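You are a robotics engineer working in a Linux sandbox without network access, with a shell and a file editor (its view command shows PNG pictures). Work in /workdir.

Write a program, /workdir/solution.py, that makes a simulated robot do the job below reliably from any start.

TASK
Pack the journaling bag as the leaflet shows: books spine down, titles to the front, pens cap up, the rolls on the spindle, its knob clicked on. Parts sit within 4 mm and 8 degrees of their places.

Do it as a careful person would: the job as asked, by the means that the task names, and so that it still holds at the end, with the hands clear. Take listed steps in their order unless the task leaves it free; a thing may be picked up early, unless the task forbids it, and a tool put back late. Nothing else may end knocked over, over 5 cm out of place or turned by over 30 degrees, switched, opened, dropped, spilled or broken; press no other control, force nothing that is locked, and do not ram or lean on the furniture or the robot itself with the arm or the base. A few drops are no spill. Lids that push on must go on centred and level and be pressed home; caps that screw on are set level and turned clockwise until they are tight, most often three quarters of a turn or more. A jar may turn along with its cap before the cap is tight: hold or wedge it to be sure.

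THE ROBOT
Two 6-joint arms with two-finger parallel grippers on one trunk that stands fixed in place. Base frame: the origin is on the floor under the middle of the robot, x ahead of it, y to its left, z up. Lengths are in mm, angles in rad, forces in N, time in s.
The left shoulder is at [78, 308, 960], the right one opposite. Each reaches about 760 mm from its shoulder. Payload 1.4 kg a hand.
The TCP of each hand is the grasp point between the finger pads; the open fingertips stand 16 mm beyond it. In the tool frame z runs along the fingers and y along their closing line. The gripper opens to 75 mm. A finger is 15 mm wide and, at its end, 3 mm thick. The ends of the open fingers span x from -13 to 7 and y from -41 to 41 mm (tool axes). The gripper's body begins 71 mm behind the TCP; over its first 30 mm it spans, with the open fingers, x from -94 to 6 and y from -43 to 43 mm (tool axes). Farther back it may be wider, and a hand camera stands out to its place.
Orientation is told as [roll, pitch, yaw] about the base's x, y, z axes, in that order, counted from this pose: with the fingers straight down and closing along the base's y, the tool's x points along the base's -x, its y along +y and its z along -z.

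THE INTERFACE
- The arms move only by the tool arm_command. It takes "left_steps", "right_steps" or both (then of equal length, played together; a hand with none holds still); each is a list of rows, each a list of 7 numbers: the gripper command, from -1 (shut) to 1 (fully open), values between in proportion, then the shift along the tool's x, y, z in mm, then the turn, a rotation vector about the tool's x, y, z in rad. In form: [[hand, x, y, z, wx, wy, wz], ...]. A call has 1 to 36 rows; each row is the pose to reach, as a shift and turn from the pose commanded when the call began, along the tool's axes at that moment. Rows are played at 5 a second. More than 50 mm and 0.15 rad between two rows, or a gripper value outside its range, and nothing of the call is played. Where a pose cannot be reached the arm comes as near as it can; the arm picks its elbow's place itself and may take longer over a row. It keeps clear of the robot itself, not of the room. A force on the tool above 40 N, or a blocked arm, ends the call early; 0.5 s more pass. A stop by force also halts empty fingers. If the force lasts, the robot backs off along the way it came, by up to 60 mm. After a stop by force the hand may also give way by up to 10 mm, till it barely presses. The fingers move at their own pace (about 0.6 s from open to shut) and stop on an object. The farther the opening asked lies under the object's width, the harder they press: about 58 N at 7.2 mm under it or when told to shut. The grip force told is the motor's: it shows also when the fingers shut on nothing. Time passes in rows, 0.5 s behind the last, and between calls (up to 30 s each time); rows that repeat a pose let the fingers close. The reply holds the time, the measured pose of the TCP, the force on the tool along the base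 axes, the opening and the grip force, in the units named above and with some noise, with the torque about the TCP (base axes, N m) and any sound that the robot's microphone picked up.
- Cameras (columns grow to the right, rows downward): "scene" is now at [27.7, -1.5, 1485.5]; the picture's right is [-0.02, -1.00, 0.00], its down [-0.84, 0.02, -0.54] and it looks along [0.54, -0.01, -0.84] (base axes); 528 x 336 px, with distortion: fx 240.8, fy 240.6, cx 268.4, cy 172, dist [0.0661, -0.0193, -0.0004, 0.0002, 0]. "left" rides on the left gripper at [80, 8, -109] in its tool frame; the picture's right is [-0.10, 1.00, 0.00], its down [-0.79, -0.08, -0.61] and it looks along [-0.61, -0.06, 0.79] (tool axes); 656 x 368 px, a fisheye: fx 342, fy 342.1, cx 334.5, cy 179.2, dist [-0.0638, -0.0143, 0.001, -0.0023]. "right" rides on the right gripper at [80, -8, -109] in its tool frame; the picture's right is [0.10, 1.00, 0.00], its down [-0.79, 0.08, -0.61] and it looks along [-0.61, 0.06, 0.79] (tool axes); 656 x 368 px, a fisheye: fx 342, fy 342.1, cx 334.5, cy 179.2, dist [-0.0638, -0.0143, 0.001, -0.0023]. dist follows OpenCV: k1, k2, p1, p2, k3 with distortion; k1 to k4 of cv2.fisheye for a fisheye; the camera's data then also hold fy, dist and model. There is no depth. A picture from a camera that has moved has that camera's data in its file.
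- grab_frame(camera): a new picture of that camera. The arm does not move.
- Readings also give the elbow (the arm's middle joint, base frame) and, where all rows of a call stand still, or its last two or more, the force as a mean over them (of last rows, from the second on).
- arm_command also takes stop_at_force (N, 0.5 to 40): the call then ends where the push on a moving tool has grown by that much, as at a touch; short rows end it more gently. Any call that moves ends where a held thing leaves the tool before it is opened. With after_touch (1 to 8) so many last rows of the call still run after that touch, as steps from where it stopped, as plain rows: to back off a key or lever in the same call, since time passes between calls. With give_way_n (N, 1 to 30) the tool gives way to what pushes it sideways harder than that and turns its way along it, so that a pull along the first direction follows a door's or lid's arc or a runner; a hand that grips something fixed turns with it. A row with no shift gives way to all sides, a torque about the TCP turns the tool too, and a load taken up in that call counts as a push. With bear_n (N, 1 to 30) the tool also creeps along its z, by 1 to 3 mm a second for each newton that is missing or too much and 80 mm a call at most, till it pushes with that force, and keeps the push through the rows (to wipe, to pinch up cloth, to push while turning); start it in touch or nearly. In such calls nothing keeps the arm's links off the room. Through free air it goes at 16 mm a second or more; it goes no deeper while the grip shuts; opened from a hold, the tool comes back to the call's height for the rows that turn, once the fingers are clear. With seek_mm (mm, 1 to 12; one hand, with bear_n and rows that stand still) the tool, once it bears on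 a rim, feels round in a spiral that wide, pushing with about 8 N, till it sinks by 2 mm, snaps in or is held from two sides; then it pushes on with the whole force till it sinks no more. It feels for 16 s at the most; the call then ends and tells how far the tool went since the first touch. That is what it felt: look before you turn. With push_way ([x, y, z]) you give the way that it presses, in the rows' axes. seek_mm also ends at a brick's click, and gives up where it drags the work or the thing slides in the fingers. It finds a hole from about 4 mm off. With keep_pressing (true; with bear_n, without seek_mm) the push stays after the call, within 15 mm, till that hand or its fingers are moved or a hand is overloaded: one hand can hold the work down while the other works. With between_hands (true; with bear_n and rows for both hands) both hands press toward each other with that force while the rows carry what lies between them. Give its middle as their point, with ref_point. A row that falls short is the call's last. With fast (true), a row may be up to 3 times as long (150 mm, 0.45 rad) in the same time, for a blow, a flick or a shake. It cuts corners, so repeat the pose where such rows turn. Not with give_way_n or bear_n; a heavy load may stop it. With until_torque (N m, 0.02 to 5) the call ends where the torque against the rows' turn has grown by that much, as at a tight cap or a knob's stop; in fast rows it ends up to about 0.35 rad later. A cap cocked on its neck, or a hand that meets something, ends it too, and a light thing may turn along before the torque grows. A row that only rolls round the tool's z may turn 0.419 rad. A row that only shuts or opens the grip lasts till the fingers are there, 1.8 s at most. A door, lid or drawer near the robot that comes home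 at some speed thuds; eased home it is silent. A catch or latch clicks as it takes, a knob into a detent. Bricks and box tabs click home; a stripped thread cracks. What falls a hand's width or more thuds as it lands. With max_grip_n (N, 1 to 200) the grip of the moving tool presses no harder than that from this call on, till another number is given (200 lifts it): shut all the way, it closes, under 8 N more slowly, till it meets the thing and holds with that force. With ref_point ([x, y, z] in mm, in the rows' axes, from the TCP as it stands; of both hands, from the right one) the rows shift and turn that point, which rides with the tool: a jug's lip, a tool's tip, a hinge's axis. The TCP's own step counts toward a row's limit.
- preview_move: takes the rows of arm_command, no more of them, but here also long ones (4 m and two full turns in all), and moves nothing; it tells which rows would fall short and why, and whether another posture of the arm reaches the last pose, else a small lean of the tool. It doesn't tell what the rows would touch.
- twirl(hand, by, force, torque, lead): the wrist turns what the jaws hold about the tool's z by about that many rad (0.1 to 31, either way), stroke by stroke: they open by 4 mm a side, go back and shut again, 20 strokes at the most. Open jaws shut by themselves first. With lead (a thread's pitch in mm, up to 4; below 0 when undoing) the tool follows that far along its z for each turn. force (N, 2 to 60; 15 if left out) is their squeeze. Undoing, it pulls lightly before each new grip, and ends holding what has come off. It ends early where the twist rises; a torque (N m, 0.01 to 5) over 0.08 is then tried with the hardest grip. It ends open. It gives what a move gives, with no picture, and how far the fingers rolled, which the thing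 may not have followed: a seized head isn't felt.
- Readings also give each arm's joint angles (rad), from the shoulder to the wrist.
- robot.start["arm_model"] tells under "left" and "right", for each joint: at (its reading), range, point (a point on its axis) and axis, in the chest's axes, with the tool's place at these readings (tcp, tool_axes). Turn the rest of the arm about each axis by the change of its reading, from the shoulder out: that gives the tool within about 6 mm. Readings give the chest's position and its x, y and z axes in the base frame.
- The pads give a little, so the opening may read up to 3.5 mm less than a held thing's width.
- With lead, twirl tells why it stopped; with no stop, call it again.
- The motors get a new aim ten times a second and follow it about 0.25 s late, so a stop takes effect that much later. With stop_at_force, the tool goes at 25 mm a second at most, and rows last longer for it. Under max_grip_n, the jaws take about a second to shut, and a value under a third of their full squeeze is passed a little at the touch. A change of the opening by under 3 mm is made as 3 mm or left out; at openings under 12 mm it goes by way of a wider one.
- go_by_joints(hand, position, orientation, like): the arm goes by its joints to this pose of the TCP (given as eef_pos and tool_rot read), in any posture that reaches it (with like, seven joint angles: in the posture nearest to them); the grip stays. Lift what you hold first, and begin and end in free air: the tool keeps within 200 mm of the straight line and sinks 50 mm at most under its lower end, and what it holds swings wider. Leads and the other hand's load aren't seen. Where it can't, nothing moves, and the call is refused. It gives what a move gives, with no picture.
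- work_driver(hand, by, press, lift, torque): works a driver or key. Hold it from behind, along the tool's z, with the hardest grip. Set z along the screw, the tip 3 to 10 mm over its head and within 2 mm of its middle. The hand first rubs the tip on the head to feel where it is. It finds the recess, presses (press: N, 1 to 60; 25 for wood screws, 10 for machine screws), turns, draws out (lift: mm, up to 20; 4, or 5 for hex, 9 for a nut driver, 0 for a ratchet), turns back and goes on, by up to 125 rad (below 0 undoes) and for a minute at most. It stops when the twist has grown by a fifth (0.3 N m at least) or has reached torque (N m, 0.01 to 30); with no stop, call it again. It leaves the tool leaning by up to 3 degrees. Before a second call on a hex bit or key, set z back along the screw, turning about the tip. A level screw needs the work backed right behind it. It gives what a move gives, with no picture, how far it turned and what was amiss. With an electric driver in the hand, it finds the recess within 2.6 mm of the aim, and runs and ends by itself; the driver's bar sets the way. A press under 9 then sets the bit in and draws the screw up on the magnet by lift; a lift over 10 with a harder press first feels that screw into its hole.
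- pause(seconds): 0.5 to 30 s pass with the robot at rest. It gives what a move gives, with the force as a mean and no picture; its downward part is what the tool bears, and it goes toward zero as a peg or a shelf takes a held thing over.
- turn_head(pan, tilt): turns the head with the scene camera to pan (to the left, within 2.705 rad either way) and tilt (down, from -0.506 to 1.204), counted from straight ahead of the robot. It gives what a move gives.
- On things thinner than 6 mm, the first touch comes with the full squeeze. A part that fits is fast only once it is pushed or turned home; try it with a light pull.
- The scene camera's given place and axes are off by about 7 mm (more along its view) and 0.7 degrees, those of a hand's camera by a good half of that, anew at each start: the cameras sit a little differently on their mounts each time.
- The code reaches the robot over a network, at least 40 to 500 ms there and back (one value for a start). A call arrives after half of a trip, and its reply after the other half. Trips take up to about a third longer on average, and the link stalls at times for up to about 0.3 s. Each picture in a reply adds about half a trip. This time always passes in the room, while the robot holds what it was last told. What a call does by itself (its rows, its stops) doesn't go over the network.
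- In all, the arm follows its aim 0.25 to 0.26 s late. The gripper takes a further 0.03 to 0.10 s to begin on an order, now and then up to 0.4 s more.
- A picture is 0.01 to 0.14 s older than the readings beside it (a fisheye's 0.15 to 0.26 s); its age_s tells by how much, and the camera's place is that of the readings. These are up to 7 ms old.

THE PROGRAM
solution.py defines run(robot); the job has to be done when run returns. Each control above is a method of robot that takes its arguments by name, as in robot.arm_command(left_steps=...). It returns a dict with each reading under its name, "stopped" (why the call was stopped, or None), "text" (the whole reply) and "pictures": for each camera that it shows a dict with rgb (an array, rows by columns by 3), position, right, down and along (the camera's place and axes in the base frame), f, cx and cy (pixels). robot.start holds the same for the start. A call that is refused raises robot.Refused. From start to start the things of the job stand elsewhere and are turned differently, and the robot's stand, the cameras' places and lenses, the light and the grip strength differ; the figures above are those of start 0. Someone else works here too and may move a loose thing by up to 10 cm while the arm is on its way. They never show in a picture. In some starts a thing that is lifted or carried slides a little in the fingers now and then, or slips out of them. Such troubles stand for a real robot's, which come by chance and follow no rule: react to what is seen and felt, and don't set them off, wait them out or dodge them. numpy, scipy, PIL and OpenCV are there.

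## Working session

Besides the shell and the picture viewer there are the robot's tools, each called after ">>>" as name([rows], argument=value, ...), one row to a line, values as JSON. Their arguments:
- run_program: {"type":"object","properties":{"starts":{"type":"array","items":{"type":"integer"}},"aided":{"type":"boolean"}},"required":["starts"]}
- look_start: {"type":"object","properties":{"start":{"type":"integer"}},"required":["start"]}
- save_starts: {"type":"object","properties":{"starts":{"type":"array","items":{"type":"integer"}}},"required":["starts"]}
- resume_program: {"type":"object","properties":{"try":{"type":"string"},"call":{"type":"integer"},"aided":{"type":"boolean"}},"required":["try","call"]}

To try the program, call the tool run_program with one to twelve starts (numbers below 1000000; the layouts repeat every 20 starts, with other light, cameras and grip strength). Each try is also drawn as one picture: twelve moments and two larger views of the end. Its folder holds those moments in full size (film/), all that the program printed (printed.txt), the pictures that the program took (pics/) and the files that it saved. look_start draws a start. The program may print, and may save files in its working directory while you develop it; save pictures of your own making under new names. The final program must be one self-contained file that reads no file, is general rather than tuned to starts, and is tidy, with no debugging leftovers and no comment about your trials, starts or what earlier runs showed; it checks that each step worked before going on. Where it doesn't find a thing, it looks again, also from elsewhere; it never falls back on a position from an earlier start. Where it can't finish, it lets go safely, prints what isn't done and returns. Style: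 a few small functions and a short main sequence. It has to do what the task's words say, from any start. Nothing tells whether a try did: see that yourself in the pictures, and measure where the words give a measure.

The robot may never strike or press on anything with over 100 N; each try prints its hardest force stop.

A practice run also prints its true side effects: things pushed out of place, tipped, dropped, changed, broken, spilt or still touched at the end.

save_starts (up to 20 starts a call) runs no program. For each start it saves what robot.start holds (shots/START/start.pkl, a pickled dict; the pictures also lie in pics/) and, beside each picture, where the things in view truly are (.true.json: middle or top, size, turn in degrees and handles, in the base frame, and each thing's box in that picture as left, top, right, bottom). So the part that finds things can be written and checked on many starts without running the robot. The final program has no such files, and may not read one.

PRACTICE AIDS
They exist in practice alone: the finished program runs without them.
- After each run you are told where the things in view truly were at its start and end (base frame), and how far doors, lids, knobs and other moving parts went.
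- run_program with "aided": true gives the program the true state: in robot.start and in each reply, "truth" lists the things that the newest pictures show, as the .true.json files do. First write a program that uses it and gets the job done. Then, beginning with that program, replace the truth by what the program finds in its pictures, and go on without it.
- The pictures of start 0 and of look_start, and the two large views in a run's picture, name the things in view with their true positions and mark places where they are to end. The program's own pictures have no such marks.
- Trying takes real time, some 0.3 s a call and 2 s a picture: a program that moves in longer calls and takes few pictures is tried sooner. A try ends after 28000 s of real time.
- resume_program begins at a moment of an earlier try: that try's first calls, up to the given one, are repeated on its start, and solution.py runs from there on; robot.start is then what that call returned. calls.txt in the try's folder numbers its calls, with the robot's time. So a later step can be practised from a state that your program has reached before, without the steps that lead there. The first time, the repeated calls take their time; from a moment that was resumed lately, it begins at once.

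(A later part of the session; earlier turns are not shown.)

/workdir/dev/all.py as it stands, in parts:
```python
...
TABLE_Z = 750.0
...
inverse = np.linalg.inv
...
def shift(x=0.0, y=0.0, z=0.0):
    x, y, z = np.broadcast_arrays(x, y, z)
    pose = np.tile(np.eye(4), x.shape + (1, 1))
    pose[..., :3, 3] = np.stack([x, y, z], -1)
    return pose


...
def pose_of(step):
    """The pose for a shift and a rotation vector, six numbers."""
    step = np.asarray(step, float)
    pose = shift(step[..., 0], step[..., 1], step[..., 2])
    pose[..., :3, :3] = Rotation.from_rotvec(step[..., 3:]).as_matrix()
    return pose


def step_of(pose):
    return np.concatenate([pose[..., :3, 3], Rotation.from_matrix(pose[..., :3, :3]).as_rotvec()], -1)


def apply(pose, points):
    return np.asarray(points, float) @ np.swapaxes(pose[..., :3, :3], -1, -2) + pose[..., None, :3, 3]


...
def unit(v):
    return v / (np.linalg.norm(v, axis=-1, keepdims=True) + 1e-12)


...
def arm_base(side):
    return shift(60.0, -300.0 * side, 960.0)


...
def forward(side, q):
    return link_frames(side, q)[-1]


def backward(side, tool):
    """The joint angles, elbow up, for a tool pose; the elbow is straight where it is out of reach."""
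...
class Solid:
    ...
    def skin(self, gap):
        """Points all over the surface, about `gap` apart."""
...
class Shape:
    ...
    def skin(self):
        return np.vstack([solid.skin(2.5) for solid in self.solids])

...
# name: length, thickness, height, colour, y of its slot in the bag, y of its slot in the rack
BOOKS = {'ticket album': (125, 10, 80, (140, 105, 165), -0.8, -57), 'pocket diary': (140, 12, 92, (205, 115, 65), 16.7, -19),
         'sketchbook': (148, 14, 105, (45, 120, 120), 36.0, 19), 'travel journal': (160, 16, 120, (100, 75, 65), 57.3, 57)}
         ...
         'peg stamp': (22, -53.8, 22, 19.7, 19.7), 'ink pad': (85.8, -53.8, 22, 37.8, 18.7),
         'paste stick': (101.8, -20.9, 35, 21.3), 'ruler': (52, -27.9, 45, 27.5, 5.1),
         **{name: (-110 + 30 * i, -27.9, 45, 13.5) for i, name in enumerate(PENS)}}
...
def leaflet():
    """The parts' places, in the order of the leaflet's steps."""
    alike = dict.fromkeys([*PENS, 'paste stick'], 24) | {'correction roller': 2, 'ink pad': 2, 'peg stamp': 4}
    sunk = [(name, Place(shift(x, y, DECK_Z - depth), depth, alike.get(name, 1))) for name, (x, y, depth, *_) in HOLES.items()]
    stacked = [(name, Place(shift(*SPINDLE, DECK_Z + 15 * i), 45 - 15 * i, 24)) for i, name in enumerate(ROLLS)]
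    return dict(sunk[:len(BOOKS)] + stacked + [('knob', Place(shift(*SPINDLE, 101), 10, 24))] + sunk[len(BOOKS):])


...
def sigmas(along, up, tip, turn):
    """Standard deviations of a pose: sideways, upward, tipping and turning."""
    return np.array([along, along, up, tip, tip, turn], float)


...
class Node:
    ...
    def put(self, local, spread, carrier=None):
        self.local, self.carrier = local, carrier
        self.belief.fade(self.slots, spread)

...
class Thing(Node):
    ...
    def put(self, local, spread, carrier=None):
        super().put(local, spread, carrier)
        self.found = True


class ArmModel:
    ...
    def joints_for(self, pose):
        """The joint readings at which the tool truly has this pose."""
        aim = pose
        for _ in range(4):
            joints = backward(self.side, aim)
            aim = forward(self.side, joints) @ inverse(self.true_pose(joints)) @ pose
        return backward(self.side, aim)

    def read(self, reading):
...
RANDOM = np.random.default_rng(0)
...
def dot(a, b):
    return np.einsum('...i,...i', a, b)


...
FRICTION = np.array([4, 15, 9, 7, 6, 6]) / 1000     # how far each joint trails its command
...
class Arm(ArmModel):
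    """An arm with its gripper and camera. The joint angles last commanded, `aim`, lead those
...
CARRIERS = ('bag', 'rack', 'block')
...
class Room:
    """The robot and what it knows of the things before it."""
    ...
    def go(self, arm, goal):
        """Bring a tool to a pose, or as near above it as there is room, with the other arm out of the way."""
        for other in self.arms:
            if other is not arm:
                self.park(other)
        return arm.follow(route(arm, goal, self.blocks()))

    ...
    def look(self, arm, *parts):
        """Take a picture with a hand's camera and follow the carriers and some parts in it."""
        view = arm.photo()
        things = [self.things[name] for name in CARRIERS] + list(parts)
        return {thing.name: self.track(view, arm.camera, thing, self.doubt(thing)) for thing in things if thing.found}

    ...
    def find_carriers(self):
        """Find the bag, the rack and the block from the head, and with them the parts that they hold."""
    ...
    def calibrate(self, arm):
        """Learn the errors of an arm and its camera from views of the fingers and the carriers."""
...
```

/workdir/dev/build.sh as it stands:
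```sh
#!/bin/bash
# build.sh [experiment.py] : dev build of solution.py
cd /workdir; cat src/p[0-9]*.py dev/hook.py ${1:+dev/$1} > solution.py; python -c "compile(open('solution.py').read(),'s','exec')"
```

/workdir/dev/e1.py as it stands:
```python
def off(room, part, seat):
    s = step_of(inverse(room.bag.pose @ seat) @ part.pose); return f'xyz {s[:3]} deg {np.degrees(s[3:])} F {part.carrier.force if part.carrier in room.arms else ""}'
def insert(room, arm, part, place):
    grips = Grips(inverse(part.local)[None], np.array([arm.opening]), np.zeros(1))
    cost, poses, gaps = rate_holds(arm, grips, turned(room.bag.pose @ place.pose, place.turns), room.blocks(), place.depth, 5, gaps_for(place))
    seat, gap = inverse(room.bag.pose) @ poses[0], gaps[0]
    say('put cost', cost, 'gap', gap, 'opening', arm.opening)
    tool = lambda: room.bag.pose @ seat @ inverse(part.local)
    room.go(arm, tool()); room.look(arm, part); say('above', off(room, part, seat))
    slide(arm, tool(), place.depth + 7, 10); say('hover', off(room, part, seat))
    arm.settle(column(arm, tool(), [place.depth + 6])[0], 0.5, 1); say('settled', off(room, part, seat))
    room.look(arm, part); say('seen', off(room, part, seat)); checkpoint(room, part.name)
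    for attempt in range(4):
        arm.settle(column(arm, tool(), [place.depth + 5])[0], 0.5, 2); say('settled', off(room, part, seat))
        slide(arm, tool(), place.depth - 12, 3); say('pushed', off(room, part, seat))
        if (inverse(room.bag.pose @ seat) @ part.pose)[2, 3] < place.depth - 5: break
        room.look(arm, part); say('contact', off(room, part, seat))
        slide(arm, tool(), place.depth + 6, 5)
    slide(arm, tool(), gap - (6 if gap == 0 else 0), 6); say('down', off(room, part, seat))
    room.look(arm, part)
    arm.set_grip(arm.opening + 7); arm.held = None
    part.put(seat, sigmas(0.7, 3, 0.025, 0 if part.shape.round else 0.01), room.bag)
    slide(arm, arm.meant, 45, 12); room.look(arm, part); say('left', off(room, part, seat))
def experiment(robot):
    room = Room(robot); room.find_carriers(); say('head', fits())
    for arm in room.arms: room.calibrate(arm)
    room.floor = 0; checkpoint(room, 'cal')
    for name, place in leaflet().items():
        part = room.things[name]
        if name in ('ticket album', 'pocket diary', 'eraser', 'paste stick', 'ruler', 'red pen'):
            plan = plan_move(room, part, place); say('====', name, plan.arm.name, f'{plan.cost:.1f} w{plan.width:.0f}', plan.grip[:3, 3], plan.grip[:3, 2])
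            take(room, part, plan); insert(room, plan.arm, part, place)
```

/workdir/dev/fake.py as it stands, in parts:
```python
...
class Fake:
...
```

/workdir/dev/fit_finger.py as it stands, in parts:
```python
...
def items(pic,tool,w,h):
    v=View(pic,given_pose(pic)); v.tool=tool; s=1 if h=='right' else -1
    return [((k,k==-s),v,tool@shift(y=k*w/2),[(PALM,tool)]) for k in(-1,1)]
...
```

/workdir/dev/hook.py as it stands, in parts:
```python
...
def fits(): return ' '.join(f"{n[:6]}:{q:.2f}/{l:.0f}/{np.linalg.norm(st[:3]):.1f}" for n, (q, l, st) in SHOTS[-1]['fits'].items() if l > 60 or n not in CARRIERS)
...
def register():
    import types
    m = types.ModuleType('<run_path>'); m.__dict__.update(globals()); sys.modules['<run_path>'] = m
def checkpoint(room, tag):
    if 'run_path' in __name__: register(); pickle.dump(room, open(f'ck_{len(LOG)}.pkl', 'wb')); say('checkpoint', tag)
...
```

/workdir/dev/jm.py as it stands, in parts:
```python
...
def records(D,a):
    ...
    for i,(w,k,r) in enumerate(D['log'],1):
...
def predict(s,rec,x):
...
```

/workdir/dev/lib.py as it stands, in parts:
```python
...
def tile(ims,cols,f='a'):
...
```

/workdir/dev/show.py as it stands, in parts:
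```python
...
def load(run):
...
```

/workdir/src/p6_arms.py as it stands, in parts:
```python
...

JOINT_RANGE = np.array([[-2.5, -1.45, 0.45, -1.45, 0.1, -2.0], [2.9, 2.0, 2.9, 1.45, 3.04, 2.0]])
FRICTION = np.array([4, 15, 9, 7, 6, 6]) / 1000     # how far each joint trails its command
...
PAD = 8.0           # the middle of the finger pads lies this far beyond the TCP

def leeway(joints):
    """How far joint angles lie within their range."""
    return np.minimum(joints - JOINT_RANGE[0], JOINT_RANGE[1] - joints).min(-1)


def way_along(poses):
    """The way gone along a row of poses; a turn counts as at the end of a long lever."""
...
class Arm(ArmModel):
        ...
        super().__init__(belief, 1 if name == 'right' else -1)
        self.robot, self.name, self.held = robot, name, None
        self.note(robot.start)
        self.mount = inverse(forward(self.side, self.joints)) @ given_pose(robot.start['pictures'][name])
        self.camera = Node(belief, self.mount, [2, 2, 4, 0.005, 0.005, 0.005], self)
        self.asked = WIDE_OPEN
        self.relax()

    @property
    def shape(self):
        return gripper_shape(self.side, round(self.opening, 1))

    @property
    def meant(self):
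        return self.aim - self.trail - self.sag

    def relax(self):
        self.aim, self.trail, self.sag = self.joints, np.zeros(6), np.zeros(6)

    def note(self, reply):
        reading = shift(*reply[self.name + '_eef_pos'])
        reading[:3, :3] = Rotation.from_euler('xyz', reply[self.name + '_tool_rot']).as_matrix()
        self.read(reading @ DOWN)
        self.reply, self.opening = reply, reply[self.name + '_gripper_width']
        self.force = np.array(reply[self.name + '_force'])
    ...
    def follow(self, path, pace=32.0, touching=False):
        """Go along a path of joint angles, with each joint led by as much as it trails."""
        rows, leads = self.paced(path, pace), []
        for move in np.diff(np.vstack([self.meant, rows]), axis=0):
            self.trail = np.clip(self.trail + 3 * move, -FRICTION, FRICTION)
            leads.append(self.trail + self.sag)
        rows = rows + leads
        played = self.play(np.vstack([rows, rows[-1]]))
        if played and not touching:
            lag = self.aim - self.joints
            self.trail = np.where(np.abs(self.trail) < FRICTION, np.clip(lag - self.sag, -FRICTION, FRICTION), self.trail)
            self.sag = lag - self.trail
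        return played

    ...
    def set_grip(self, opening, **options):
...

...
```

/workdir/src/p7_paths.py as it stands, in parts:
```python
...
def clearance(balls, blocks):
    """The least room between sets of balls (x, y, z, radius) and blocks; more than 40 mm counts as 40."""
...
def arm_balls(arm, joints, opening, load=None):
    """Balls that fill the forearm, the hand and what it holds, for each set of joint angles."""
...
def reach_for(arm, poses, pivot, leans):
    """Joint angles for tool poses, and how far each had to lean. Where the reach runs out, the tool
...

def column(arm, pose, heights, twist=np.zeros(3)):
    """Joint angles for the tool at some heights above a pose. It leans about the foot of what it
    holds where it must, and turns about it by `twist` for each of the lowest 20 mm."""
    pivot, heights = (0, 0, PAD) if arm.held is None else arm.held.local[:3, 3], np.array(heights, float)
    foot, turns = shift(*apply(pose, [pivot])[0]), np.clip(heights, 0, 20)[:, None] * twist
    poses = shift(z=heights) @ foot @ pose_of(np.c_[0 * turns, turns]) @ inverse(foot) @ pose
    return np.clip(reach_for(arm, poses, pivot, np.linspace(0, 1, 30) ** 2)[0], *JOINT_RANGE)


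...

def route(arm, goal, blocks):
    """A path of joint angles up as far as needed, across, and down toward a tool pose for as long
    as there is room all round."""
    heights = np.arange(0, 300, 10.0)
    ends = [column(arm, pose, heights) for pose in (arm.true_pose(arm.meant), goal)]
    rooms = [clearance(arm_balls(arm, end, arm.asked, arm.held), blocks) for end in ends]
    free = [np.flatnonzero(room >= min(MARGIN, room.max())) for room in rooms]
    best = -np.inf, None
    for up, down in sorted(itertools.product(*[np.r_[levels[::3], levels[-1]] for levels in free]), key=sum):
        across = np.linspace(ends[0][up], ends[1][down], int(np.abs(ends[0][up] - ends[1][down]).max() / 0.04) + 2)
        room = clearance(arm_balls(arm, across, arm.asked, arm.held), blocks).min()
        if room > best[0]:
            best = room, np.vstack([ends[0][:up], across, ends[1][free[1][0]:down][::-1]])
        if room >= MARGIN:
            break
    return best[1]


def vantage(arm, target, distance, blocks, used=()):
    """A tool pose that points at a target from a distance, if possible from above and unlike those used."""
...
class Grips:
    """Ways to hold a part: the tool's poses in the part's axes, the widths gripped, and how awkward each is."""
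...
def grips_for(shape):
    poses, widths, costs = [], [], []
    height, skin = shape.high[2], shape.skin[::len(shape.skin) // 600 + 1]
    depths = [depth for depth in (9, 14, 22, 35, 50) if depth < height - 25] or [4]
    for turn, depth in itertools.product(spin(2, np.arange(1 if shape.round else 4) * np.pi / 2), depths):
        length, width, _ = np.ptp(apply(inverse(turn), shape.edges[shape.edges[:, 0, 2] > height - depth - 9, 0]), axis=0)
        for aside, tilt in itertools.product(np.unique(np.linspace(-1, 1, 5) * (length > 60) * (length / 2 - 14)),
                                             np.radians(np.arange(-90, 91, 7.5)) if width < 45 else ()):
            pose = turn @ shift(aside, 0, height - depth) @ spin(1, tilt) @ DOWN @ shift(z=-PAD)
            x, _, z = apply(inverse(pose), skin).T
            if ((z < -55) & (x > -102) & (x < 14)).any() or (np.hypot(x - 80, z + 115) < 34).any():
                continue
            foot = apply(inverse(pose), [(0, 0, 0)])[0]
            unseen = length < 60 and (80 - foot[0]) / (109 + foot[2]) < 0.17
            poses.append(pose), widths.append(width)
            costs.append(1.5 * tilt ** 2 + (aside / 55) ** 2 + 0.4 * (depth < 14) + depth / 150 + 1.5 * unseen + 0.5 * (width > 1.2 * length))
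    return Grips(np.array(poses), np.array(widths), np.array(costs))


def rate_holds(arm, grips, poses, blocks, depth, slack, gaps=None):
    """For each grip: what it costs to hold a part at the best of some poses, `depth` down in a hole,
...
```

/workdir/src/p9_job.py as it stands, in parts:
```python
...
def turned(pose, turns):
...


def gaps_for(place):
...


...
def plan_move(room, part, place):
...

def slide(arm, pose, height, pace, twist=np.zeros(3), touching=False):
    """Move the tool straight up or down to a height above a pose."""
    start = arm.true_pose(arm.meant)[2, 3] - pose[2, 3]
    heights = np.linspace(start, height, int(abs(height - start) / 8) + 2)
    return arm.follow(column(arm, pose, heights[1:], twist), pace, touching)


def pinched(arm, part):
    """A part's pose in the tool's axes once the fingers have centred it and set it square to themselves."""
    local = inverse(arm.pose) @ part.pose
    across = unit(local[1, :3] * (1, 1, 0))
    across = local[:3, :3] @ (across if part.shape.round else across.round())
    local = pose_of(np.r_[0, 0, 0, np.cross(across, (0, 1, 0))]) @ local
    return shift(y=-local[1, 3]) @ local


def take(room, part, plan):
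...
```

```bash
cd /workdir/dev; cat > t2.py <<'E'
from jm import *
np.set_printoptions(precision=2)
S=[]
for f in sorted(glob.glob('/workdir/runs/014*/log.pkl')):
    D=pickle.load(open(f,'rb'))
    for a in ('left','right'):
        s,rec=records(D,a); S.append((s,rec))
def cart(s,rec,x):
    Q=np.array([r['q'] for r in rec]); P=predict(s,rec,x); tip=lambda q:apply(forward(s,q),[(0,0,60)])[:,0]
    d=tip(Q)-tip(P); out=unit(tip(Q)[:,:2]-arm_base(s)[:2,3]); return np.c_[dot(d[:,:2],out),d[:,1]*out[:,0]-d[:,0]*out[:,1],d[:,2]],(Q-P)
x0=np.r_[np.zeros(6),FRICTION,np.zeros(12)]; sc=np.r_[5,5,5,[.02]*3,[.005]*6,[.01]*6,[.005]*6]
def res(u):
    o=[u]
    for s,rec in S: c,j=cart(s,rec,x0+u*sc); o+=[c.ravel()/(np.tile([1,1,2],len(c))),j.ravel()/.006]
    return np.concatenate(o)
u=least_squares(res,np.zeros(24),loss='soft_l1',max_nfev=15).x; x=x0+u*sc
print('E',x[:3],x[3:6]*1e3,'F',x[6:12]*1e3,'sag',x[12:18]*1e3,'Fl',x[18:24]*1e3)
for xx in (x0,x):
  A=[]
  for s,rec in S:
    c,j=cart(s,rec,xx)
    for k in range(1,len(rec)):
        way=np.linalg.norm((forward(s,rec[k]['q'])-forward(s,rec[k]['q0']))[:3,3])
        if rec[k]['held'] and not rec[k]['grip'] and 4<way<16 and abs(rec[k]['F'][2])<3: A.append(np.r_[c[k],c[k-1],rec[k]['q'][2]])
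  A=np.array(A); A=A[np.abs(A[:,:2]).max(1)<8]; print(len(A),'mean',A[:,:3].mean(0),'sd',A[:,:3].std(0),'corr',[round(np.corrcoef(A[:,i],A[:,3+i])[0,1],2) for i in range(3)],[(A[:,:3]-g*A[:,3:6]).std(0) for g in (.5,1)])
E
python t2.py 2>/dev/null| sed 's/  */ /g'
```

```text
E [-0.13 -0.1 -0.31] [ 0.03 0.67 -0.42] F [ 5.01 3.52 12.81 5.57 6.41 7.29] sag [ -0. 4.79 1.82 3.45 -13.73 -0. ] Fl [ 0. 12.27 -7.86 -8.61 18.25 0. ]
39 mean [-2.33 -0.18 -3.5 ] sd [1.7 1.89 3.99] corr [np.float64(0.68), np.float64(0.87), np.float64(0.59)] [array([1.29, 1.07, 3.29]), array([1.33, 1.09, 3.35])]
39 mean [-1.32 -0.07 -0.32] sd [1.7 1.8 4.04] corr [np.float64(0.72), np.float64(0.84), np.float64(0.54)] [array([1.24, 1.07, 3.45]), array([1.25, 1.13, 3.58])]
```

```bash
cd /workdir/dev; cat > t2.py <<'E'
from jm import *
np.set_printoptions(precision=1)
def jac(s,q):
    P=forward(s,q); N=forward(s,q+np.eye(6)*1e-5); st=step_of(inverse(P)@N)/1e-5
    return np.c_[st[:,:3]@P[:3,:3].T/1e3,st[:,3:]@P[:3,:3].T]
A=[];B=[]
for f in sorted(glob.glob('/workdir/runs/014*/log.pkl')):
    D=pickle.load(open(f,'rb'))
    for a in ('left','right'):
        s,rec=records(D,a)
        for r in rec:
            if r['q'][2]<.9: continue
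            rep=D['log'][r['i']-1][2]; A.append(backward(s,r['rows'][-1])-r['q']); B.append(jac(s,r['q'])@np.r_[rep[a+'_force'],rep[a+'_wrist_torque']])
A=np.array(A);B=np.array(B)
for j in range(6): print(j,'kp',np.polyfit(A[:,j],B[:,j],1),'corr %.2f'%np.corrcoef(A[:,j],B[:,j])[0,1],'torque sd %.2f'%B[:,j].std())
E
python t2.py 2>/dev/null
```

```text
0 kp [-11.1   0. ] corr -0.29 torque sd 0.22
1 kp [-9.1 -0.1] corr -0.22 torque sd 0.51
2 kp [-37.8  -0. ] corr -0.62 torque sd 0.58
3 kp [-1.1 -0. ] corr -0.02 torque sd 0.38
4 kp [ 0.9 -0. ] corr 0.07 torque sd 0.10
5 kp [-4.3 -0. ] corr -0.49 torque sd 0.07
```

```bash
cd /workdir; python - <<'E'
p='src/p6_arms.py'; s=open(p).read()
s=s.replace('''def leeway(joints):
    """How far joint angles lie within their range."""
    return np.minimum(joints - JOINT_RANGE[0], JOINT_RANGE[1] - joints).min(-1)


''','')
s=s.replace("[[-2.5, -1.45, 0.45, -1.45, 0.1, -2.0], [2.9, 2.0, 2.9, 1.45, 3.04, 2.0]]","[[-2.5, -1.45, 0.45, -1.41, 0.1, -1.98], [2.9, 2.0, 2.9, 1.41, 3.04, 1.98]]")
s=s.replace('''    def relax(self):''','''    @property
    def range(self):
        """The joints' range as they read it; the wrist's stop lies where it truly is."""
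        return JOINT_RANGE - np.eye(6)[3] * max(self.errors[3], -0.04)

    def leeway(self, joints):
        return np.minimum(joints - self.range[0], self.range[1] - joints).min(-1)

    def relax(self):''')
s=s.replace('''            self.sag = lag - self.trail
''','''            self.sag += 0.75 * (lag - self.trail - self.sag)
            self.trail = lag - self.sag
''')
open(p,'w').write(s)
p='src/p7_paths.py'; s=open(p).read()
import re
s=re.sub(r'(?<![\w.])leeway\(','arm.leeway(',s)
a=s.index("def column("); b=s.index("def route(")
s=s[:a]+'''def column(arm, pose, heights):
    """Joint angles for the tool at some heights above a pose; it leans about the foot of what it holds."""
    pivot = (0, 0, PAD) if arm.held is None else arm.held.local[:3, 3]
    joints, _ = reach_for(arm, shift(z=np.array(heights, float)) @ pose, pivot, np.linspace(0, 1, 30) ** 2)
    return np.clip(joints, *arm.range)


'''+s[b:]
s=s.replace("0.4 * (depth < 14) + depth / 150 +","0.4 * (depth < 14) + (height - depth) / 100 +")
open(p,'w').write(s)
p='src/p9_job.py'; s=open(p).read()
s=s.replace("twist=np.zeros(3), ","").replace("heights[1:], twist)","heights[1:])")
s=s.replace('''def pinched(''','''def entry_poses(mouth, way, tilt, stages):
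    """A part's poses at its hole. Each stage gives the shift along `way` and across it, the height,
    and the share of the tilt, which leans the part toward `way`."""
    along, across, height, share = np.array(stages, float).T
    aside = np.outer(along, unit(way)) + np.outer(across, unit(way)[::-1] * (-1, 1))
    return mouth @ pose_of(np.c_[aside, height, np.outer(share, np.r_[(way * tilt)[::-1] * (-1, 1), 0])])


def choose_tilt(room, arm, mouth):
    """The way to lean a part, and how far about each axis, so that one edge of its foot leads into the hole."""
    part, blocks, options = arm.held, room.blocks(), []
    foot = np.ptp(part.shape.skin[part.shape.skin[:, 2] < 1, :2], axis=0)
    for angle, share in itertools.product(np.arange(1, 9, 1 if part.shape.round else 2) * np.pi / 4, (1, 0.7, 0.45)):
        way, tilt = np.sqrt(2) * np.array([np.cos(angle), np.sin(angle)]), share * np.minimum(0.14, 2.8 / foot)
        joints = arm.joints_for(entry_poses(mouth, way, tilt, [(-3, 0, 8, 1), (3, 0, 0, 1.1)]) @ inverse(part.local))
        balls = arm_balls(arm, joints, arm.opening, part)
        room_left = clearance(balls[:, balls[1, :, 2] > mouth[2, 3] + 12], blocks).min()
        options.append((np.exp((2 - room_left) / 2) + np.exp(-arm.leeway(joints).min() / 0.05) - 2 * share, way, tilt))
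    return min(options, key=lambda option: option[0])


def pinched(''')
open(p,'w').write(s)
E
cat > dev/e3.py <<'E'

def off(room, part, seat):
    s = step_of(inverse(room.bag.pose @ seat) @ part.pose); return f'xyz {s[:3]} deg {np.degrees(s[3:])} F {part.carrier.force if part.carrier in room.arms else ""}'
def insert(room, arm, part, place):
    grips = Grips(inverse(part.local)[None], np.array([arm.opening]), np.zeros(1))
    cost, poses, gaps = rate_holds(arm, grips, turned(room.bag.pose @ place.pose, place.turns), room.blocks(), place.depth, 5, gaps_for(place))
    seat, gap = inverse(room.bag.pose) @ poses[0], gaps[0]; top = seat @ shift(z=place.depth)
    say('put cost', cost, 'gap', gap, 'opening', arm.opening)
    mouth = lambda: room.bag.pose @ top
    height = lambda: (inverse(mouth()) @ part.pose)[2, 3]
    room.go(arm, mouth() @ inverse(part.local)); room.look(arm, part); say('above', off(room, part, top))
    c, way, tilt = choose_tilt(room, arm, mouth()); say('tilt', c, way, np.degrees(tilt))
    def move(stages, pace, wrong=(0, 0), **k):
        arm.follow(np.clip(arm.joints_for(entry_poses(mouth() @ shift(*wrong), way, tilt, stages) @ inverse(part.local)), *arm.range), pace, **k)
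    variants = [(0, 5), (7, 4), (13, 4), (7, 7), (13, 7)]; order = RANDOM.permutation(5)
    for trial in range(9):
        pull, over = variants[order[trial]] if trial < 5 else (12, 5); wrong = RANDOM.normal(size=2) * 0.8
        move([(-3, 0, max(height(), 12), 0.2 if trial == 0 else 1), (-3, 0, 9, 1)], 7)
        room.look(arm, part); a = off(room, part, top)
        move([(-3, 0, 3, 1), (-3, 0, -over, 1)], 3, wrong, touching=True); b = off(room, part, top)
        move([(pull * .6, pull * .75, -over, 1), (pull * .6, -pull * .75, -over, 1), (pull, 0, -over - 2, 1)], 5, touching=True); c = off(room, part, top)
        move([(pull * .4, 0, -over - 4, 0), (0, 0, -14, 0)], 5, touching=True); ok = height() < -5
        say('TRIAL', part.name[:6], pull, over, 'OK' if ok else 'no', '\n   hover', a, '\n   touch', b, '\n   pulled', c, '\n   end', off(room, part, top))
        if ok and trial >= 4: break
        move([(0, 0, 0, 0), (0, 0, 12, 0)], 6)
    if not ok: return False
    slide(arm, mouth() @ inverse(part.local), gap - place.depth - (5 if gap == 0 else 0), 6, touching=True); say('down', off(room, part, seat))
    arm.set_grip(arm.opening + 8); arm.held = None
    part.put(seat, sigmas(0.7, 3, 0.025, 0 if part.shape.round else 0.01), room.bag)
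    slide(arm, arm.pose, 45, 12); room.look(arm, part); say('left', off(room, part, seat)); return True
def experiment(robot):
    room = Room(robot); room.find_carriers(); say('head', fits())
    x = np.mean([room.things[n].pose[0, 3] for n in CARRIERS]); say('carriers', [room.things[n].pose[:2, 3] for n in CARRIERS])
    for arm in room.arms:
        room.calibrate(arm); used = []
        for y in (60, 250, 440):
            for dx in (-70, 70):
                pose = vantage(arm, np.array([x + dx, -arm.side * y, TABLE_Z]), 270, room.blocks(), used[-1:])
                if pose is not None: used.append(pose); room.go(arm, pose); room.look(arm)
    room.floor = 0; checkpoint(room, 'cal')
    for name in ('ticket album', 'pocket diary', 'eraser', 'paste stick', 'ruler', 'red pen'):
        part, place = room.things[name], leaflet()[name]
        plan = plan_move(room, part, place); say('====', name, plan.arm.name, f'{plan.cost:.1f} w{plan.width:.0f}', plan.grip[:3, 3], plan.grip[:3, 2])
        if plan.cost > 12: continue
        if plan.arm.side > 0 and room.arms[1].pose[1, 3] < -480: room.floor = 990; room.go(plan.arm, part.pose @ plan.grip); room.floor = 0
        take(room, part, plan)
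        if not insert(room, plan.arm, part, place): break
E
dev/build.sh e3.py; cd dev; cat > t2.py <<'E'
from fake import *
import types
exec(open('e3.py').read()); say=lambda *a:None
m=types.ModuleType('<run_path>'); m.__dict__.update(globals()); sys.modules['<run_path>']=m
old=pickle.load(open(glob.glob('/workdir/runs/014_start22/ck_*.pkl')[0],'rb'))
R=Fake(2); room=Room(R); room.floor=0; room.look=lambda *a:None
for n,t in old.things.items():
    if t.found: room.things[n].put(t.local,np.zeros(6),t.carrier and room.things[t.carrier.name])
say=print
for name in ('ticket album','paste stick'):
    part,place=room.things[name],leaflet()[name]; plan=plan_move(room,part,place); R.width=plan.width; take(room,part,plan); insert(room,plan.arm,part,place)
E
python t2.py | grep -E "tilt|put|left|Error|line" ; python t2.py | sed -n 3,9p
```

```text
put cost [0.14] gap 0 opening 10.4
tilt -1.99692916635862 [ 1. -1.] [1.28 8.02]
left xyz [ 0. -0.  0.] deg [-0.  0. -0.] F 
put cost [0.02] gap 0 opening 19.8182
tilt -1.9936071333127383 [ 1. -1.] [7.97 7.97]
left xyz [0. 0. 0.] deg [-0. -0. -0.] F 
tilt -1.99692916635862 [ 1. -1.] [1.28 8.02]
TRIAL ticket 13 4 OK 
   hover xyz [-2.06  1.43  8.81] deg [8.09 1.32 0.52] F [-1.  -0.4 -0.2] 
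   touch xyz [ -3.51  -3.05 -17.21] deg [ 6.49  2.08 -0.73] F [-1.  -0.4 -0.2] 
   pulled xyz [  6.01 -10.25 -14.45] deg [6.93 2.3  0.27] F [-1.  -0.4 -0.2] 
   end xyz [ -1.85  -4.82 -27.18] deg [-1.7   0.51 -0.44] F [-1.  -0.4 -0.2]
TRIAL ticket 13 7 OK 
```

>>> run_program(starts=[28,29,30,31,32,34,35], aided=true)

```text
start 28: the program ran to its end; ended at 718 s after 290 calls; force stops 0; side effects: none; picture: runs/015_start28/film.png
truly, at the start (base frame, mm): journaling bag middle [473.0, -152.0, 805.0], turned -85.0 degrees; ticket album middle [322.0, 126.0, 796.0], turned -99.0 degrees; pocket diary middle [359.0, 121.0, 802.0], turned -99.0 degrees; sketchbook middle [397.0, 115.0, 808.0], turned -99.0 degrees; travel journal middle [435.0, 109.0, 816.0], turned -99.0 degrees; felt pen middle [423.0, -395.0, 823.0], turned -90.0 degrees; felt pen middle [469.0, -343.0, 823.0], turned -90.0 degrees; felt pen middle [377.0, -447.0, 823.0], turned -90.0 degrees; felt pen middle [469.0, -395.0, 823.0], turned -90.0 degrees; felt pen middle [423.0, -447.0, 823.0], turned -90.0 degrees; short ruler middle [426.0, -343.0, 831.0], turned -90.0 degrees; paste stick middle [377.0, -395.0, 810.0], turned -90.0 degrees; sleeved eraser middle [331.0, -343.0, 798.0], turned -90.0 degrees; correction roller middle [518.0, -350.0, 786.0], turned 40.0 degrees; peg stamp middle [274.0, -250.0, 780.0], turned 133.0 degrees; small ink pad middle [284.0, -514.0, 777.0], turned 160.0 degrees
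truly, at the end (base frame, mm): journaling bag middle [473.0, -153.0, 805.0], turned -85.0 degrees; ticket album middle [469.0, -109.0, 805.0], turned -85.0 degrees; pocket diary middle [484.0, -107.0, 811.0], turned -85.0 degrees; sketchbook middle [397.0, 115.0, 808.0], turned -99.0 degrees; travel journal middle [435.0, 109.0, 816.0], turned -99.0 degrees; felt pen middle [434.0, -45.0, 827.0], turned -84.0 degrees; felt pen middle [469.0, -343.0, 823.0], turned -90.0 degrees; felt pen middle [377.0, -447.0, 823.0], turned -90.0 degrees; felt pen middle [469.0, -395.0, 823.0], turned -90.0 degrees; felt pen middle [423.0, -447.0, 823.0], turned -90.0 degrees; short ruler middle [447.0, -206.0, 835.0], turned -85.0 degrees; paste stick middle [462.0, -255.0, 812.0], turned -145.0 degrees; sleeved eraser middle [409.0, -57.0, 813.0], turned -85.0 degrees; correction roller middle [518.0, -350.0, 786.0], turned 40.0 degrees; peg stamp middle [274.0, -250.0, 780.0], turned 133.0 degrees; small ink pad middle [284.0, -514.0, 777.0], turned 160.0 degrees
end real 1483s cpu 52s rss 307 {'arm_command': 1218, 'turn_head': 1, 'grab_frame': 204}

start 29: the program ran to its end; ended at 673 s after 281 calls; force stops 0; side effects: kit ruler is still touched; picture: runs/015_start29/film.png
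truly, at the start (base frame, mm): journaling bag middle [406.0, 57.0, 805.0], turned -92.0 degrees; ticket album middle [326.0, 303.0, 796.0], turned -87.0 degrees; pocket diary middle [364.0, 306.0, 802.0], turned -87.0 degrees; sketchbook middle [402.0, 308.0, 808.0], turned -87.0 degrees; travel journal middle [440.0, 310.0, 816.0], turned -87.0 degrees; felt pen middle [409.0, -182.0, 823.0], turned -93.0 degrees; felt pen middle [457.0, -132.0, 823.0], turned -93.0 degrees; felt pen middle [360.0, -231.0, 823.0], turned -93.0 degrees; felt pen middle [455.0, -184.0, 823.0], turned -93.0 degrees; felt pen middle [406.0, -234.0, 823.0], turned -93.0 degrees; short ruler middle [415.0, -130.0, 831.0], turned -93.0 degrees; paste stick middle [363.0, -179.0, 810.0], turned -93.0 degrees; sleeved eraser middle [319.0, -125.0, 798.0], turned -93.0 degrees; correction roller middle [552.0, 51.0, 786.0], turned 146.0 degrees; peg stamp middle [529.0, -111.0, 780.0], turned -10.0 degrees; small ink pad middle [557.0, -68.0, 777.0], turned 84.0 degrees
truly, at the end (base frame, mm): journaling bag middle [406.0, 57.0, 805.0], turned -92.0 degrees; ticket album middle [407.0, 103.0, 805.0], turned -92.0 degrees; pocket diary middle [424.0, 104.0, 811.0], turned -92.0 degrees; sketchbook middle [402.0, 308.0, 808.0], turned -87.0 degrees; travel journal middle [440.0, 310.0, 816.0], turned -87.0 degrees; felt pen middle [409.0, -181.0, 823.0], turned -93.0 degrees; felt pen middle [457.0, -132.0, 823.0], turned -93.0 degrees; felt pen middle [360.0, -231.0, 823.0], turned -93.0 degrees; felt pen middle [455.0, -184.0, 823.0], turned -93.0 degrees; felt pen middle [406.0, -233.0, 823.0], turned -93.0 degrees; short ruler middle [377.0, 6.0, 891.0], turned -91.0 degrees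; paste stick middle [382.0, -44.0, 812.0], turned -108.0 degrees; sleeved eraser middle [357.0, 160.0, 813.0], turned -92.0 degrees; correction roller middle [552.0, 51.0, 786.0], turned 146.0 degrees; peg stamp middle [529.0, -111.0, 780.0], turned -10.0 degrees; small ink pad middle [557.0, -68.0, 777.0], turned 84.0 degrees
end real 1473s cpu 50s rss 296 {'arm_command': 1236, 'turn_head': 2, 'grab_frame': 178}

start 30: the program ran to its end; ended at 702 s after 297 calls; force stops 0; side effects: none; picture: runs/015_start30/film.png
truly, at the start (base frame, mm): journaling bag middle [480.0, -145.0, 805.0], turned -90.0 degrees; ticket album middle [370.0, 101.0, 796.0], turned -90.0 degrees; pocket diary middle [408.0, 101.0, 802.0], turned -90.0 degrees; sketchbook middle [446.0, 101.0, 808.0], turned -90.0 degrees; travel journal middle [484.0, 101.0, 816.0], turned -90.0 degrees; felt pen middle [497.0, -378.0, 823.0], turned -89.0 degrees; felt pen middle [542.0, -325.0, 823.0], turned -89.0 degrees; felt pen middle [452.0, -431.0, 823.0], turned -89.0 degrees; felt pen middle [543.0, -377.0, 823.0], turned -89.0 degrees; felt pen middle [498.0, -430.0, 823.0], turned -89.0 degrees; short ruler middle [499.0, -326.0, 831.0], turned -89.0 degrees; paste stick middle [451.0, -379.0, 810.0], turned -89.0 degrees; sleeved eraser middle [404.0, -328.0, 798.0], turned -89.0 degrees; correction roller middle [590.0, -212.0, 786.0], turned -180.0 degrees; peg stamp middle [344.0, -322.0, 780.0], turned 114.0 degrees; small ink pad middle [382.0, -512.0, 777.0], turned -172.0 degrees
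truly, at the end (base frame, mm): journaling bag middle [480.0, -145.0, 805.0], turned -90.0 degrees; ticket album middle [480.0, -101.0, 805.0], turned -90.0 degrees; pocket diary middle [497.0, -101.0, 811.0], turned -90.0 degrees; sketchbook middle [446.0, 101.0, 808.0], turned -90.0 degrees; travel journal middle [484.0, 101.0, 816.0], turned -90.0 degrees; felt pen middle [453.0, -34.0, 827.0], turned -105.0 degrees; felt pen middle [542.0, -325.0, 823.0], turned -89.0 degrees; felt pen middle [452.0, -431.0, 823.0], turned -89.0 degrees; felt pen middle [543.0, -377.0, 823.0], turned -89.0 degrees; felt pen middle [498.0, -430.0, 823.0], turned -89.0 degrees; short ruler middle [451.0, -196.0, 835.0], turned -90.0 degrees; paste stick middle [459.0, -248.0, 812.0], turned 0.0 degrees; sleeved eraser middle [425.0, -46.0, 813.0], turned -90.0 degrees; correction roller middle [590.0, -212.0, 786.0], turned -180.0 degrees; peg stamp middle [344.0, -322.0, 780.0], turned 114.0 degrees; small ink pad middle [382.0, -512.0, 777.0], turned -172.0 degrees
end real 1449s cpu 47s rss 309 {'arm_command': 1206, 'turn_head': 1, 'grab_frame': 189}

start 31: the program ran to its end; ended at 694 s after 301 calls; force stops 0; side effects: none; picture: runs/015_start31/film.png
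truly, at the start (base frame, mm): journaling bag middle [425.0, -35.0, 805.0], turned -86.0 degrees; ticket album middle [335.0, 212.0, 796.0], turned -84.0 degrees; pocket diary middle [372.0, 216.0, 802.0], turned -84.0 degrees; sketchbook middle [410.0, 220.0, 808.0], turned -84.0 degrees; travel journal middle [448.0, 224.0, 816.0], turned -84.0 degrees; felt pen middle [442.0, -307.0, 823.0], turned -88.0 degrees; felt pen middle [486.0, -253.0, 823.0], turned -88.0 degrees; felt pen middle [398.0, -360.0, 823.0], turned -88.0 degrees; felt pen middle [488.0, -305.0, 823.0], turned -88.0 degrees; felt pen middle [444.0, -359.0, 823.0], turned -88.0 degrees; short ruler middle [444.0, -255.0, 831.0], turned -88.0 degrees; paste stick middle [396.0, -309.0, 810.0], turned -88.0 degrees; sleeved eraser middle [348.0, -258.0, 798.0], turned -88.0 degrees; correction roller middle [287.0, -340.0, 786.0], turned -20.0 degrees; peg stamp middle [302.0, -418.0, 780.0], turned 165.0 degrees; small ink pad middle [296.0, -183.0, 777.0], turned 89.0 degrees
truly, at the end (base frame, mm): journaling bag middle [425.0, -36.0, 805.0], turned -86.0 degrees; ticket album middle [423.0, 8.0, 805.0], turned -86.0 degrees; pocket diary middle [440.0, 12.0, 811.0], turned -86.0 degrees; sketchbook middle [410.0, 220.0, 808.0], turned -84.0 degrees; travel journal middle [448.0, 224.0, 816.0], turned -84.0 degrees; felt pen middle [390.0, 73.0, 827.0], turned -86.0 degrees; felt pen middle [486.0, -253.0, 823.0], turned -88.0 degrees; felt pen middle [398.0, -360.0, 823.0], turned -88.0 degrees; felt pen middle [488.0, -305.0, 823.0], turned -88.0 degrees; felt pen middle [444.0, -359.0, 823.0], turned -88.0 degrees; short ruler middle [400.0, -89.0, 835.0], turned -86.0 degrees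; paste stick middle [411.0, -139.0, 812.0], turned -100.0 degrees; sleeved eraser middle [364.0, 61.0, 813.0], turned -86.0 degrees; peg stamp middle [302.0, -418.0, 780.0], turned 165.0 degrees; small ink pad middle [296.0, -183.0, 777.0], turned 89.0 degrees; dotted tape roll middle [422.0, 372.0, 757.0], turned -116.0 degrees
end real 1391s cpu 49s rss 299 {'arm_command': 1139, 'turn_head': 2, 'grab_frame': 194}

start 32: the program ran to its end; ended at 745 s after 306 calls; force stops 0; side effects: none; picture: runs/015_start32/film.png
truly, at the start (base frame, mm): journaling bag middle [359.0, 15.0, 805.0], turned -92.0 degrees; ticket album middle [263.0, 265.0, 796.0], turned -93.0 degrees; pocket diary middle [300.0, 264.0, 802.0], turned -93.0 degrees; sketchbook middle [338.0, 262.0, 808.0], turned -93.0 degrees; travel journal middle [376.0, 260.0, 816.0], turned -93.0 degrees; felt pen middle [373.0, -245.0, 823.0], turned -90.0 degrees; felt pen middle [419.0, -193.0, 823.0], turned -90.0 degrees; felt pen middle [327.0, -297.0, 823.0], turned -90.0 degrees; felt pen middle [419.0, -245.0, 823.0], turned -90.0 degrees; felt pen middle [373.0, -297.0, 823.0], turned -90.0 degrees; short ruler middle [376.0, -193.0, 831.0], turned -90.0 degrees; paste stick middle [327.0, -245.0, 810.0], turned -90.0 degrees; sleeved eraser middle [281.0, -193.0, 798.0], turned -90.0 degrees; correction roller middle [246.0, -234.0, 786.0], turned -71.0 degrees; peg stamp middle [226.0, -122.0, 780.0], turned -67.0 degrees; small ink pad middle [466.0, -194.0, 777.0], turned -169.0 degrees
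truly, at the end (base frame, mm): journaling bag middle [359.0, 15.0, 805.0], turned -92.0 degrees; ticket album middle [361.0, 61.0, 805.0], turned -92.0 degrees; pocket diary middle [376.0, 61.0, 811.0], turned -92.0 degrees; sketchbook middle [338.0, 262.0, 808.0], turned -93.0 degrees; travel journal middle [376.0, 260.0, 816.0], turned -93.0 degrees; felt pen middle [335.0, 127.0, 827.0], turned -77.0 degrees; felt pen middle [419.0, -193.0, 823.0], turned -90.0 degrees; felt pen middle [327.0, -297.0, 823.0], turned -90.0 degrees; felt pen middle [419.0, -245.0, 823.0], turned -90.0 degrees; felt pen middle [373.0, -297.0, 823.0], turned -90.0 degrees; short ruler middle [327.0, -37.0, 835.0], turned -92.0 degrees; paste stick middle [334.0, -87.0, 812.0], turned -108.0 degrees; sleeved eraser middle [308.0, 118.0, 813.0], turned -92.0 degrees; peg stamp middle [226.0, -122.0, 780.0], turned -67.0 degrees; small ink pad middle [466.0, -194.0, 777.0], turned -169.0 degrees; dotted tape roll middle [458.0, 336.0, 757.0], turned 83.0 degrees
end real 1611s cpu 52s rss 296 {'arm_command': 1353, 'turn_head': 2, 'grab_frame': 199}

start 34: the program ran to its end; ended at 368 s after 149 calls; force stops 0; side effects: kit diary is still touched; picture: runs/015_start34/film.png
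truly, at the start (base frame, mm): journaling bag middle [488.0, -46.0, 805.0], turned -85.0 degrees; ticket album middle [402.0, 209.0, 796.0], turned -91.0 degrees; pocket diary middle [440.0, 208.0, 802.0], turned -91.0 degrees; sketchbook middle [478.0, 207.0, 808.0], turned -91.0 degrees; travel journal middle [516.0, 207.0, 816.0], turned -91.0 degrees; felt pen middle [487.0, -289.0, 823.0], turned -88.0 degrees; felt pen middle [531.0, -235.0, 823.0], turned -88.0 degrees; felt pen middle [443.0, -342.0, 823.0], turned -88.0 degrees; felt pen middle [533.0, -287.0, 823.0], turned -88.0 degrees; felt pen middle [489.0, -341.0, 823.0], turned -88.0 degrees; short ruler middle [488.0, -236.0, 831.0], turned -88.0 degrees; paste stick middle [441.0, -290.0, 810.0], turned -88.0 degrees; sleeved eraser middle [393.0, -240.0, 798.0], turned -88.0 degrees; correction roller middle [607.0, -88.0, 786.0], turned -34.0 degrees; peg stamp middle [436.0, -397.0, 780.0], turned 52.0 degrees; small ink pad middle [567.0, -249.0, 777.0], turned 65.0 degrees
truly, at the end (base frame, mm): journaling bag middle [484.0, -44.0, 805.0], turned -86.0 degrees; ticket album middle [482.0, 2.0, 805.0], turned -86.0 degrees; pocket diary middle [494.0, 5.0, 851.0], turned -86.0 degrees; sketchbook middle [477.0, 207.0, 808.0], turned -91.0 degrees; travel journal middle [515.0, 207.0, 816.0], turned -91.0 degrees; felt pen middle [487.0, -289.0, 823.0], turned -88.0 degrees; felt pen middle [531.0, -235.0, 823.0], turned -88.0 degrees; felt pen middle [443.0, -342.0, 823.0], turned -88.0 degrees; felt pen middle [533.0, -287.0, 823.0], turned -88.0 degrees; felt pen middle [489.0, -341.0, 823.0], turned -88.0 degrees; short ruler middle [488.0, -236.0, 831.0], turned -88.0 degrees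; paste stick middle [441.0, -290.0, 810.0], turned -88.0 degrees; sleeved eraser middle [393.0, -240.0, 798.0], turned -88.0 degrees; correction roller middle [607.0, -88.0, 786.0], turned -34.0 degrees; peg stamp middle [436.0, -397.0, 780.0], turned 52.0 degrees; small ink pad middle [567.0, -249.0, 777.0], turned 65.0 degrees
end real 775s cpu 30s rss 278 {'arm_command': 623, 'turn_head': 2, 'grab_frame': 113}

start 35: the program ran to its end; ended at 828 s after 294 calls; force stops 0; side effects: none; picture: runs/015_start35/film.png
truly, at the start (base frame, mm): journaling bag middle [490.0, 37.0, 805.0], turned -167.0 degrees; ticket album middle [456.0, 285.0, 796.0], turned -95.0 degrees; pocket diary middle [494.0, 281.0, 802.0], turned -95.0 degrees; sketchbook middle [532.0, 278.0, 808.0], turned -95.0 degrees; travel journal middle [570.0, 275.0, 816.0], turned -95.0 degrees; felt pen middle [486.0, -223.0, 823.0], turned -93.0 degrees; felt pen middle [535.0, -174.0, 823.0], turned -93.0 degrees; felt pen middle [437.0, -272.0, 823.0], turned -93.0 degrees; felt pen middle [532.0, -226.0, 823.0], turned -93.0 degrees; felt pen middle [483.0, -275.0, 823.0], turned -93.0 degrees; short ruler middle [493.0, -171.0, 831.0], turned -93.0 degrees; paste stick middle [440.0, -220.0, 810.0], turned -93.0 degrees; sleeved eraser middle [397.0, -166.0, 798.0], turned -93.0 degrees; correction roller middle [411.0, -310.0, 786.0], turned 179.0 degrees; peg stamp middle [524.0, -95.0, 780.0], turned -63.0 degrees; small ink pad middle [354.0, -226.0, 777.0], turned 160.0 degrees
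truly, at the end (base frame, mm): journaling bag middle [434.0, 65.0, 805.0], turned -171.0 degrees; ticket album middle [479.0, 73.0, 805.0], turned -171.0 degrees; pocket diary middle [483.0, 55.0, 811.0], turned -171.0 degrees; sketchbook middle [532.0, 279.0, 808.0], turned -95.0 degrees; travel journal middle [569.0, 277.0, 816.0], turned -95.0 degrees; felt pen middle [538.0, 111.0, 827.0], turned -37.0 degrees; short ruler middle [378.0, 81.0, 835.0], turned -171.0 degrees; paste stick middle [331.0, 70.0, 812.0], turned 100.0 degrees; sleeved eraser middle [526.0, 146.0, 835.0], turned -170.0 degrees; peg stamp middle [524.0, -95.0, 780.0], turned -63.0 degrees; small ink pad middle [354.0, -226.0, 777.0], turned 160.0 degrees; dotted tape roll middle [558.0, 431.0, 757.0], turned -96.0 degrees; dotted tape roll middle [489.0, 460.0, 757.0], turned -91.0 degrees; dotted tape roll middle [377.0, 422.0, 757.0], turned -18.0 degrees; spindle knob middle [460.0, 532.0, 761.0], turned -54.0 degrees; book holder middle [513.0, 280.0, 764.0], turned -95.0 degrees
end real 1759s cpu 50s rss 302 {'arm_command': 1485, 'turn_head': 2, 'grab_frame': 218}
```

```bash
cd /workdir
python - <<'E'
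import re,glob,collections
T=collections.defaultdict(lambda:collections.defaultdict(str))
for f in sorted(glob.glob('/workdir/runs/015*/notes.txt')):
    for m in re.finditer(r'TRIAL (.{5,6}) (\d+) (\d+) (OK|no)',open(f).read()):
        T[m[1]][(int(m[2]),int(m[3]))]+=('.' if m[4]=='OK' else f'({f[-12:-10]})')
for k,v in T.items(): print(k,dict(sorted(v.items())))
E
grep -hE "====|tilt|put cost" runs/015_start35/notes.txt runs/015_start34/notes.txt runs/015_start29/notes.txt | cut -c1-110 | sed -E 's/  +/ /g'
```

```text
ticket {(0, 5): '.......', (7, 4): '.....(34).', (7, 7): '.......', (13, 4): '.......', (13, 7): '.......'}
pocket {(0, 5): '.(29).....', (7, 4): '.(29)...(34).', (7, 7): '.....(34).', (12, 5): '.(34)(34)(34)(34)', (13, 4): '.....(34)(35)', (13, 7): '.....(34).'}
eraser {(0, 5): '(28)(29)....', (7, 4): '....(32)(35)', (7, 7): '......', (13, 4): '......', (13, 7): '.....(35)'}
paste  {(0, 5): '(28)..(31)..', (7, 4): '......', (7, 7): '......', (13, 4): '.(29)...(35)', (13, 7): '......'}
ruler {(0, 5): '(28)(29)(30)(31).(35)', (7, 4): '(28).....', (7, 7): '...(31)(32).', (12, 5): '(29)(29)(29)(29)..', (13, 4): '.(29)(30)..(35)', (13, 7): '.(29).(31)(32).'}
red pe {(0, 5): '...(32).', (7, 4): '....(35)', (7, 7): '(28)..(32).', (12, 5): '..', (13, 4): '(28)(30)(31)(32).', (13, 7): '.....'}
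[45] ==== ticket album left 1.2 w10 [ 3.1 -0. 73.4] [-0.4 0. -0.9]
[52] put cost [0.] gap 0 opening 9.3
[54] tilt -1.997121941133071 [ 1. -1.] [1.3 8. ]
[87] ==== pocket diary left 3.6 w12 [ 3.1 -0. 90.4] [-0.4 0. -0.9]
[93] put cost [1.5] gap 10 opening 11.4
[95] tilt 1.098046627024412 [ 1. -1.] [0.5 3.6]
[128] ==== eraser left 2.5 w22 [-0. -4. 52.9] [ 0. 0.5 -0.9]
[134] put cost [1.4] gap 10 opening 18.8
[136] tilt -1.980590400124202 [1. 1.] [8. 8.]
[169] ==== paste stick right 1.0 w20 [-1. -0.3 78.9] [ 0.1 0. -1. ]
[177] put cost [0.1] gap 0 opening 18.6
[179] tilt -1.9919597674700507 [-1.4 0. ] [8. 8.]
[212] ==== ruler right 1.3 w4 [ 3.1 -0. 107.4] [-0.4 0. -0.9]
[218] put cost [0.] gap 0 opening 2.5
[220] tilt -1.993280036267134 [1. 1.] [6.3 8. ]
[253] ==== red pen right 3.9 w13 [ -1.5 -5.5 118.7] [ 0.2 0.7 -0.7]
[259] put cost [0.2] gap 0 opening 11.8
[261] tilt -1.9970724473779489 [-1. -1.] [8. 8.]
[45] ==== ticket album left 1.1 w10 [-2.1 0. 73.7] [ 0.3 -0. -1. ]
[52] put cost [0.2] gap 0 opening 9.5
[54] tilt -1.9933738588722767 [ 1. -1.] [1.3 8. ]
[87] ==== pocket diary left 3.9 w12 [-3.1 -0. 90.4] [ 0.4 0. -0.9]
[93] put cost [2.2] gap 16 opening 11.6
[95] tilt 2.2000640346564246 [-1. -1.] [0.5 3.6]
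[46] ==== ticket album left 0.9 w10 [-0. -0. 74.] [-0. 0. -1.]
[53] put cost [0.] gap 0 opening 9.2
[55] tilt -1.9970094389832318 [ 1. -1.] [1.3 8. ]
[88] ==== pocket diary left 3.0 w12 [-0. -0. 91.] [ 0. 0. -1.]
[94] put cost [1.5] gap 16 opening 11.6
[96] tilt -0.056115209033505864 [-1. 1.] [0.5 3.6]
[135] ==== eraser left 1.4 w22 [-0. -2.1 53.7] [ 0. 0.3 -1. ]
[141] put cost [0.4] gap 0 opening 18.8
[143] tilt -1.982333971261571 [-1. 1.] [8. 8.]
[176] ==== paste stick right 0.7 w20 [-0. -0. 71.] [ 0. 0. -1.]
[184] put cost [0.] gap 0 opening 18.5
[186] tilt -1.9936054326786548 [ 1. -1.] [8. 8.]
[219] ==== ruler right 1.1 w4 [ 1. -0. 107.9] [-0.1 0. -1. ]
[225] put cost [0.] gap 0 opening 2.6
[227] tilt -1.99581248114101 [ 1. -1.] [6.3 8. ]
```

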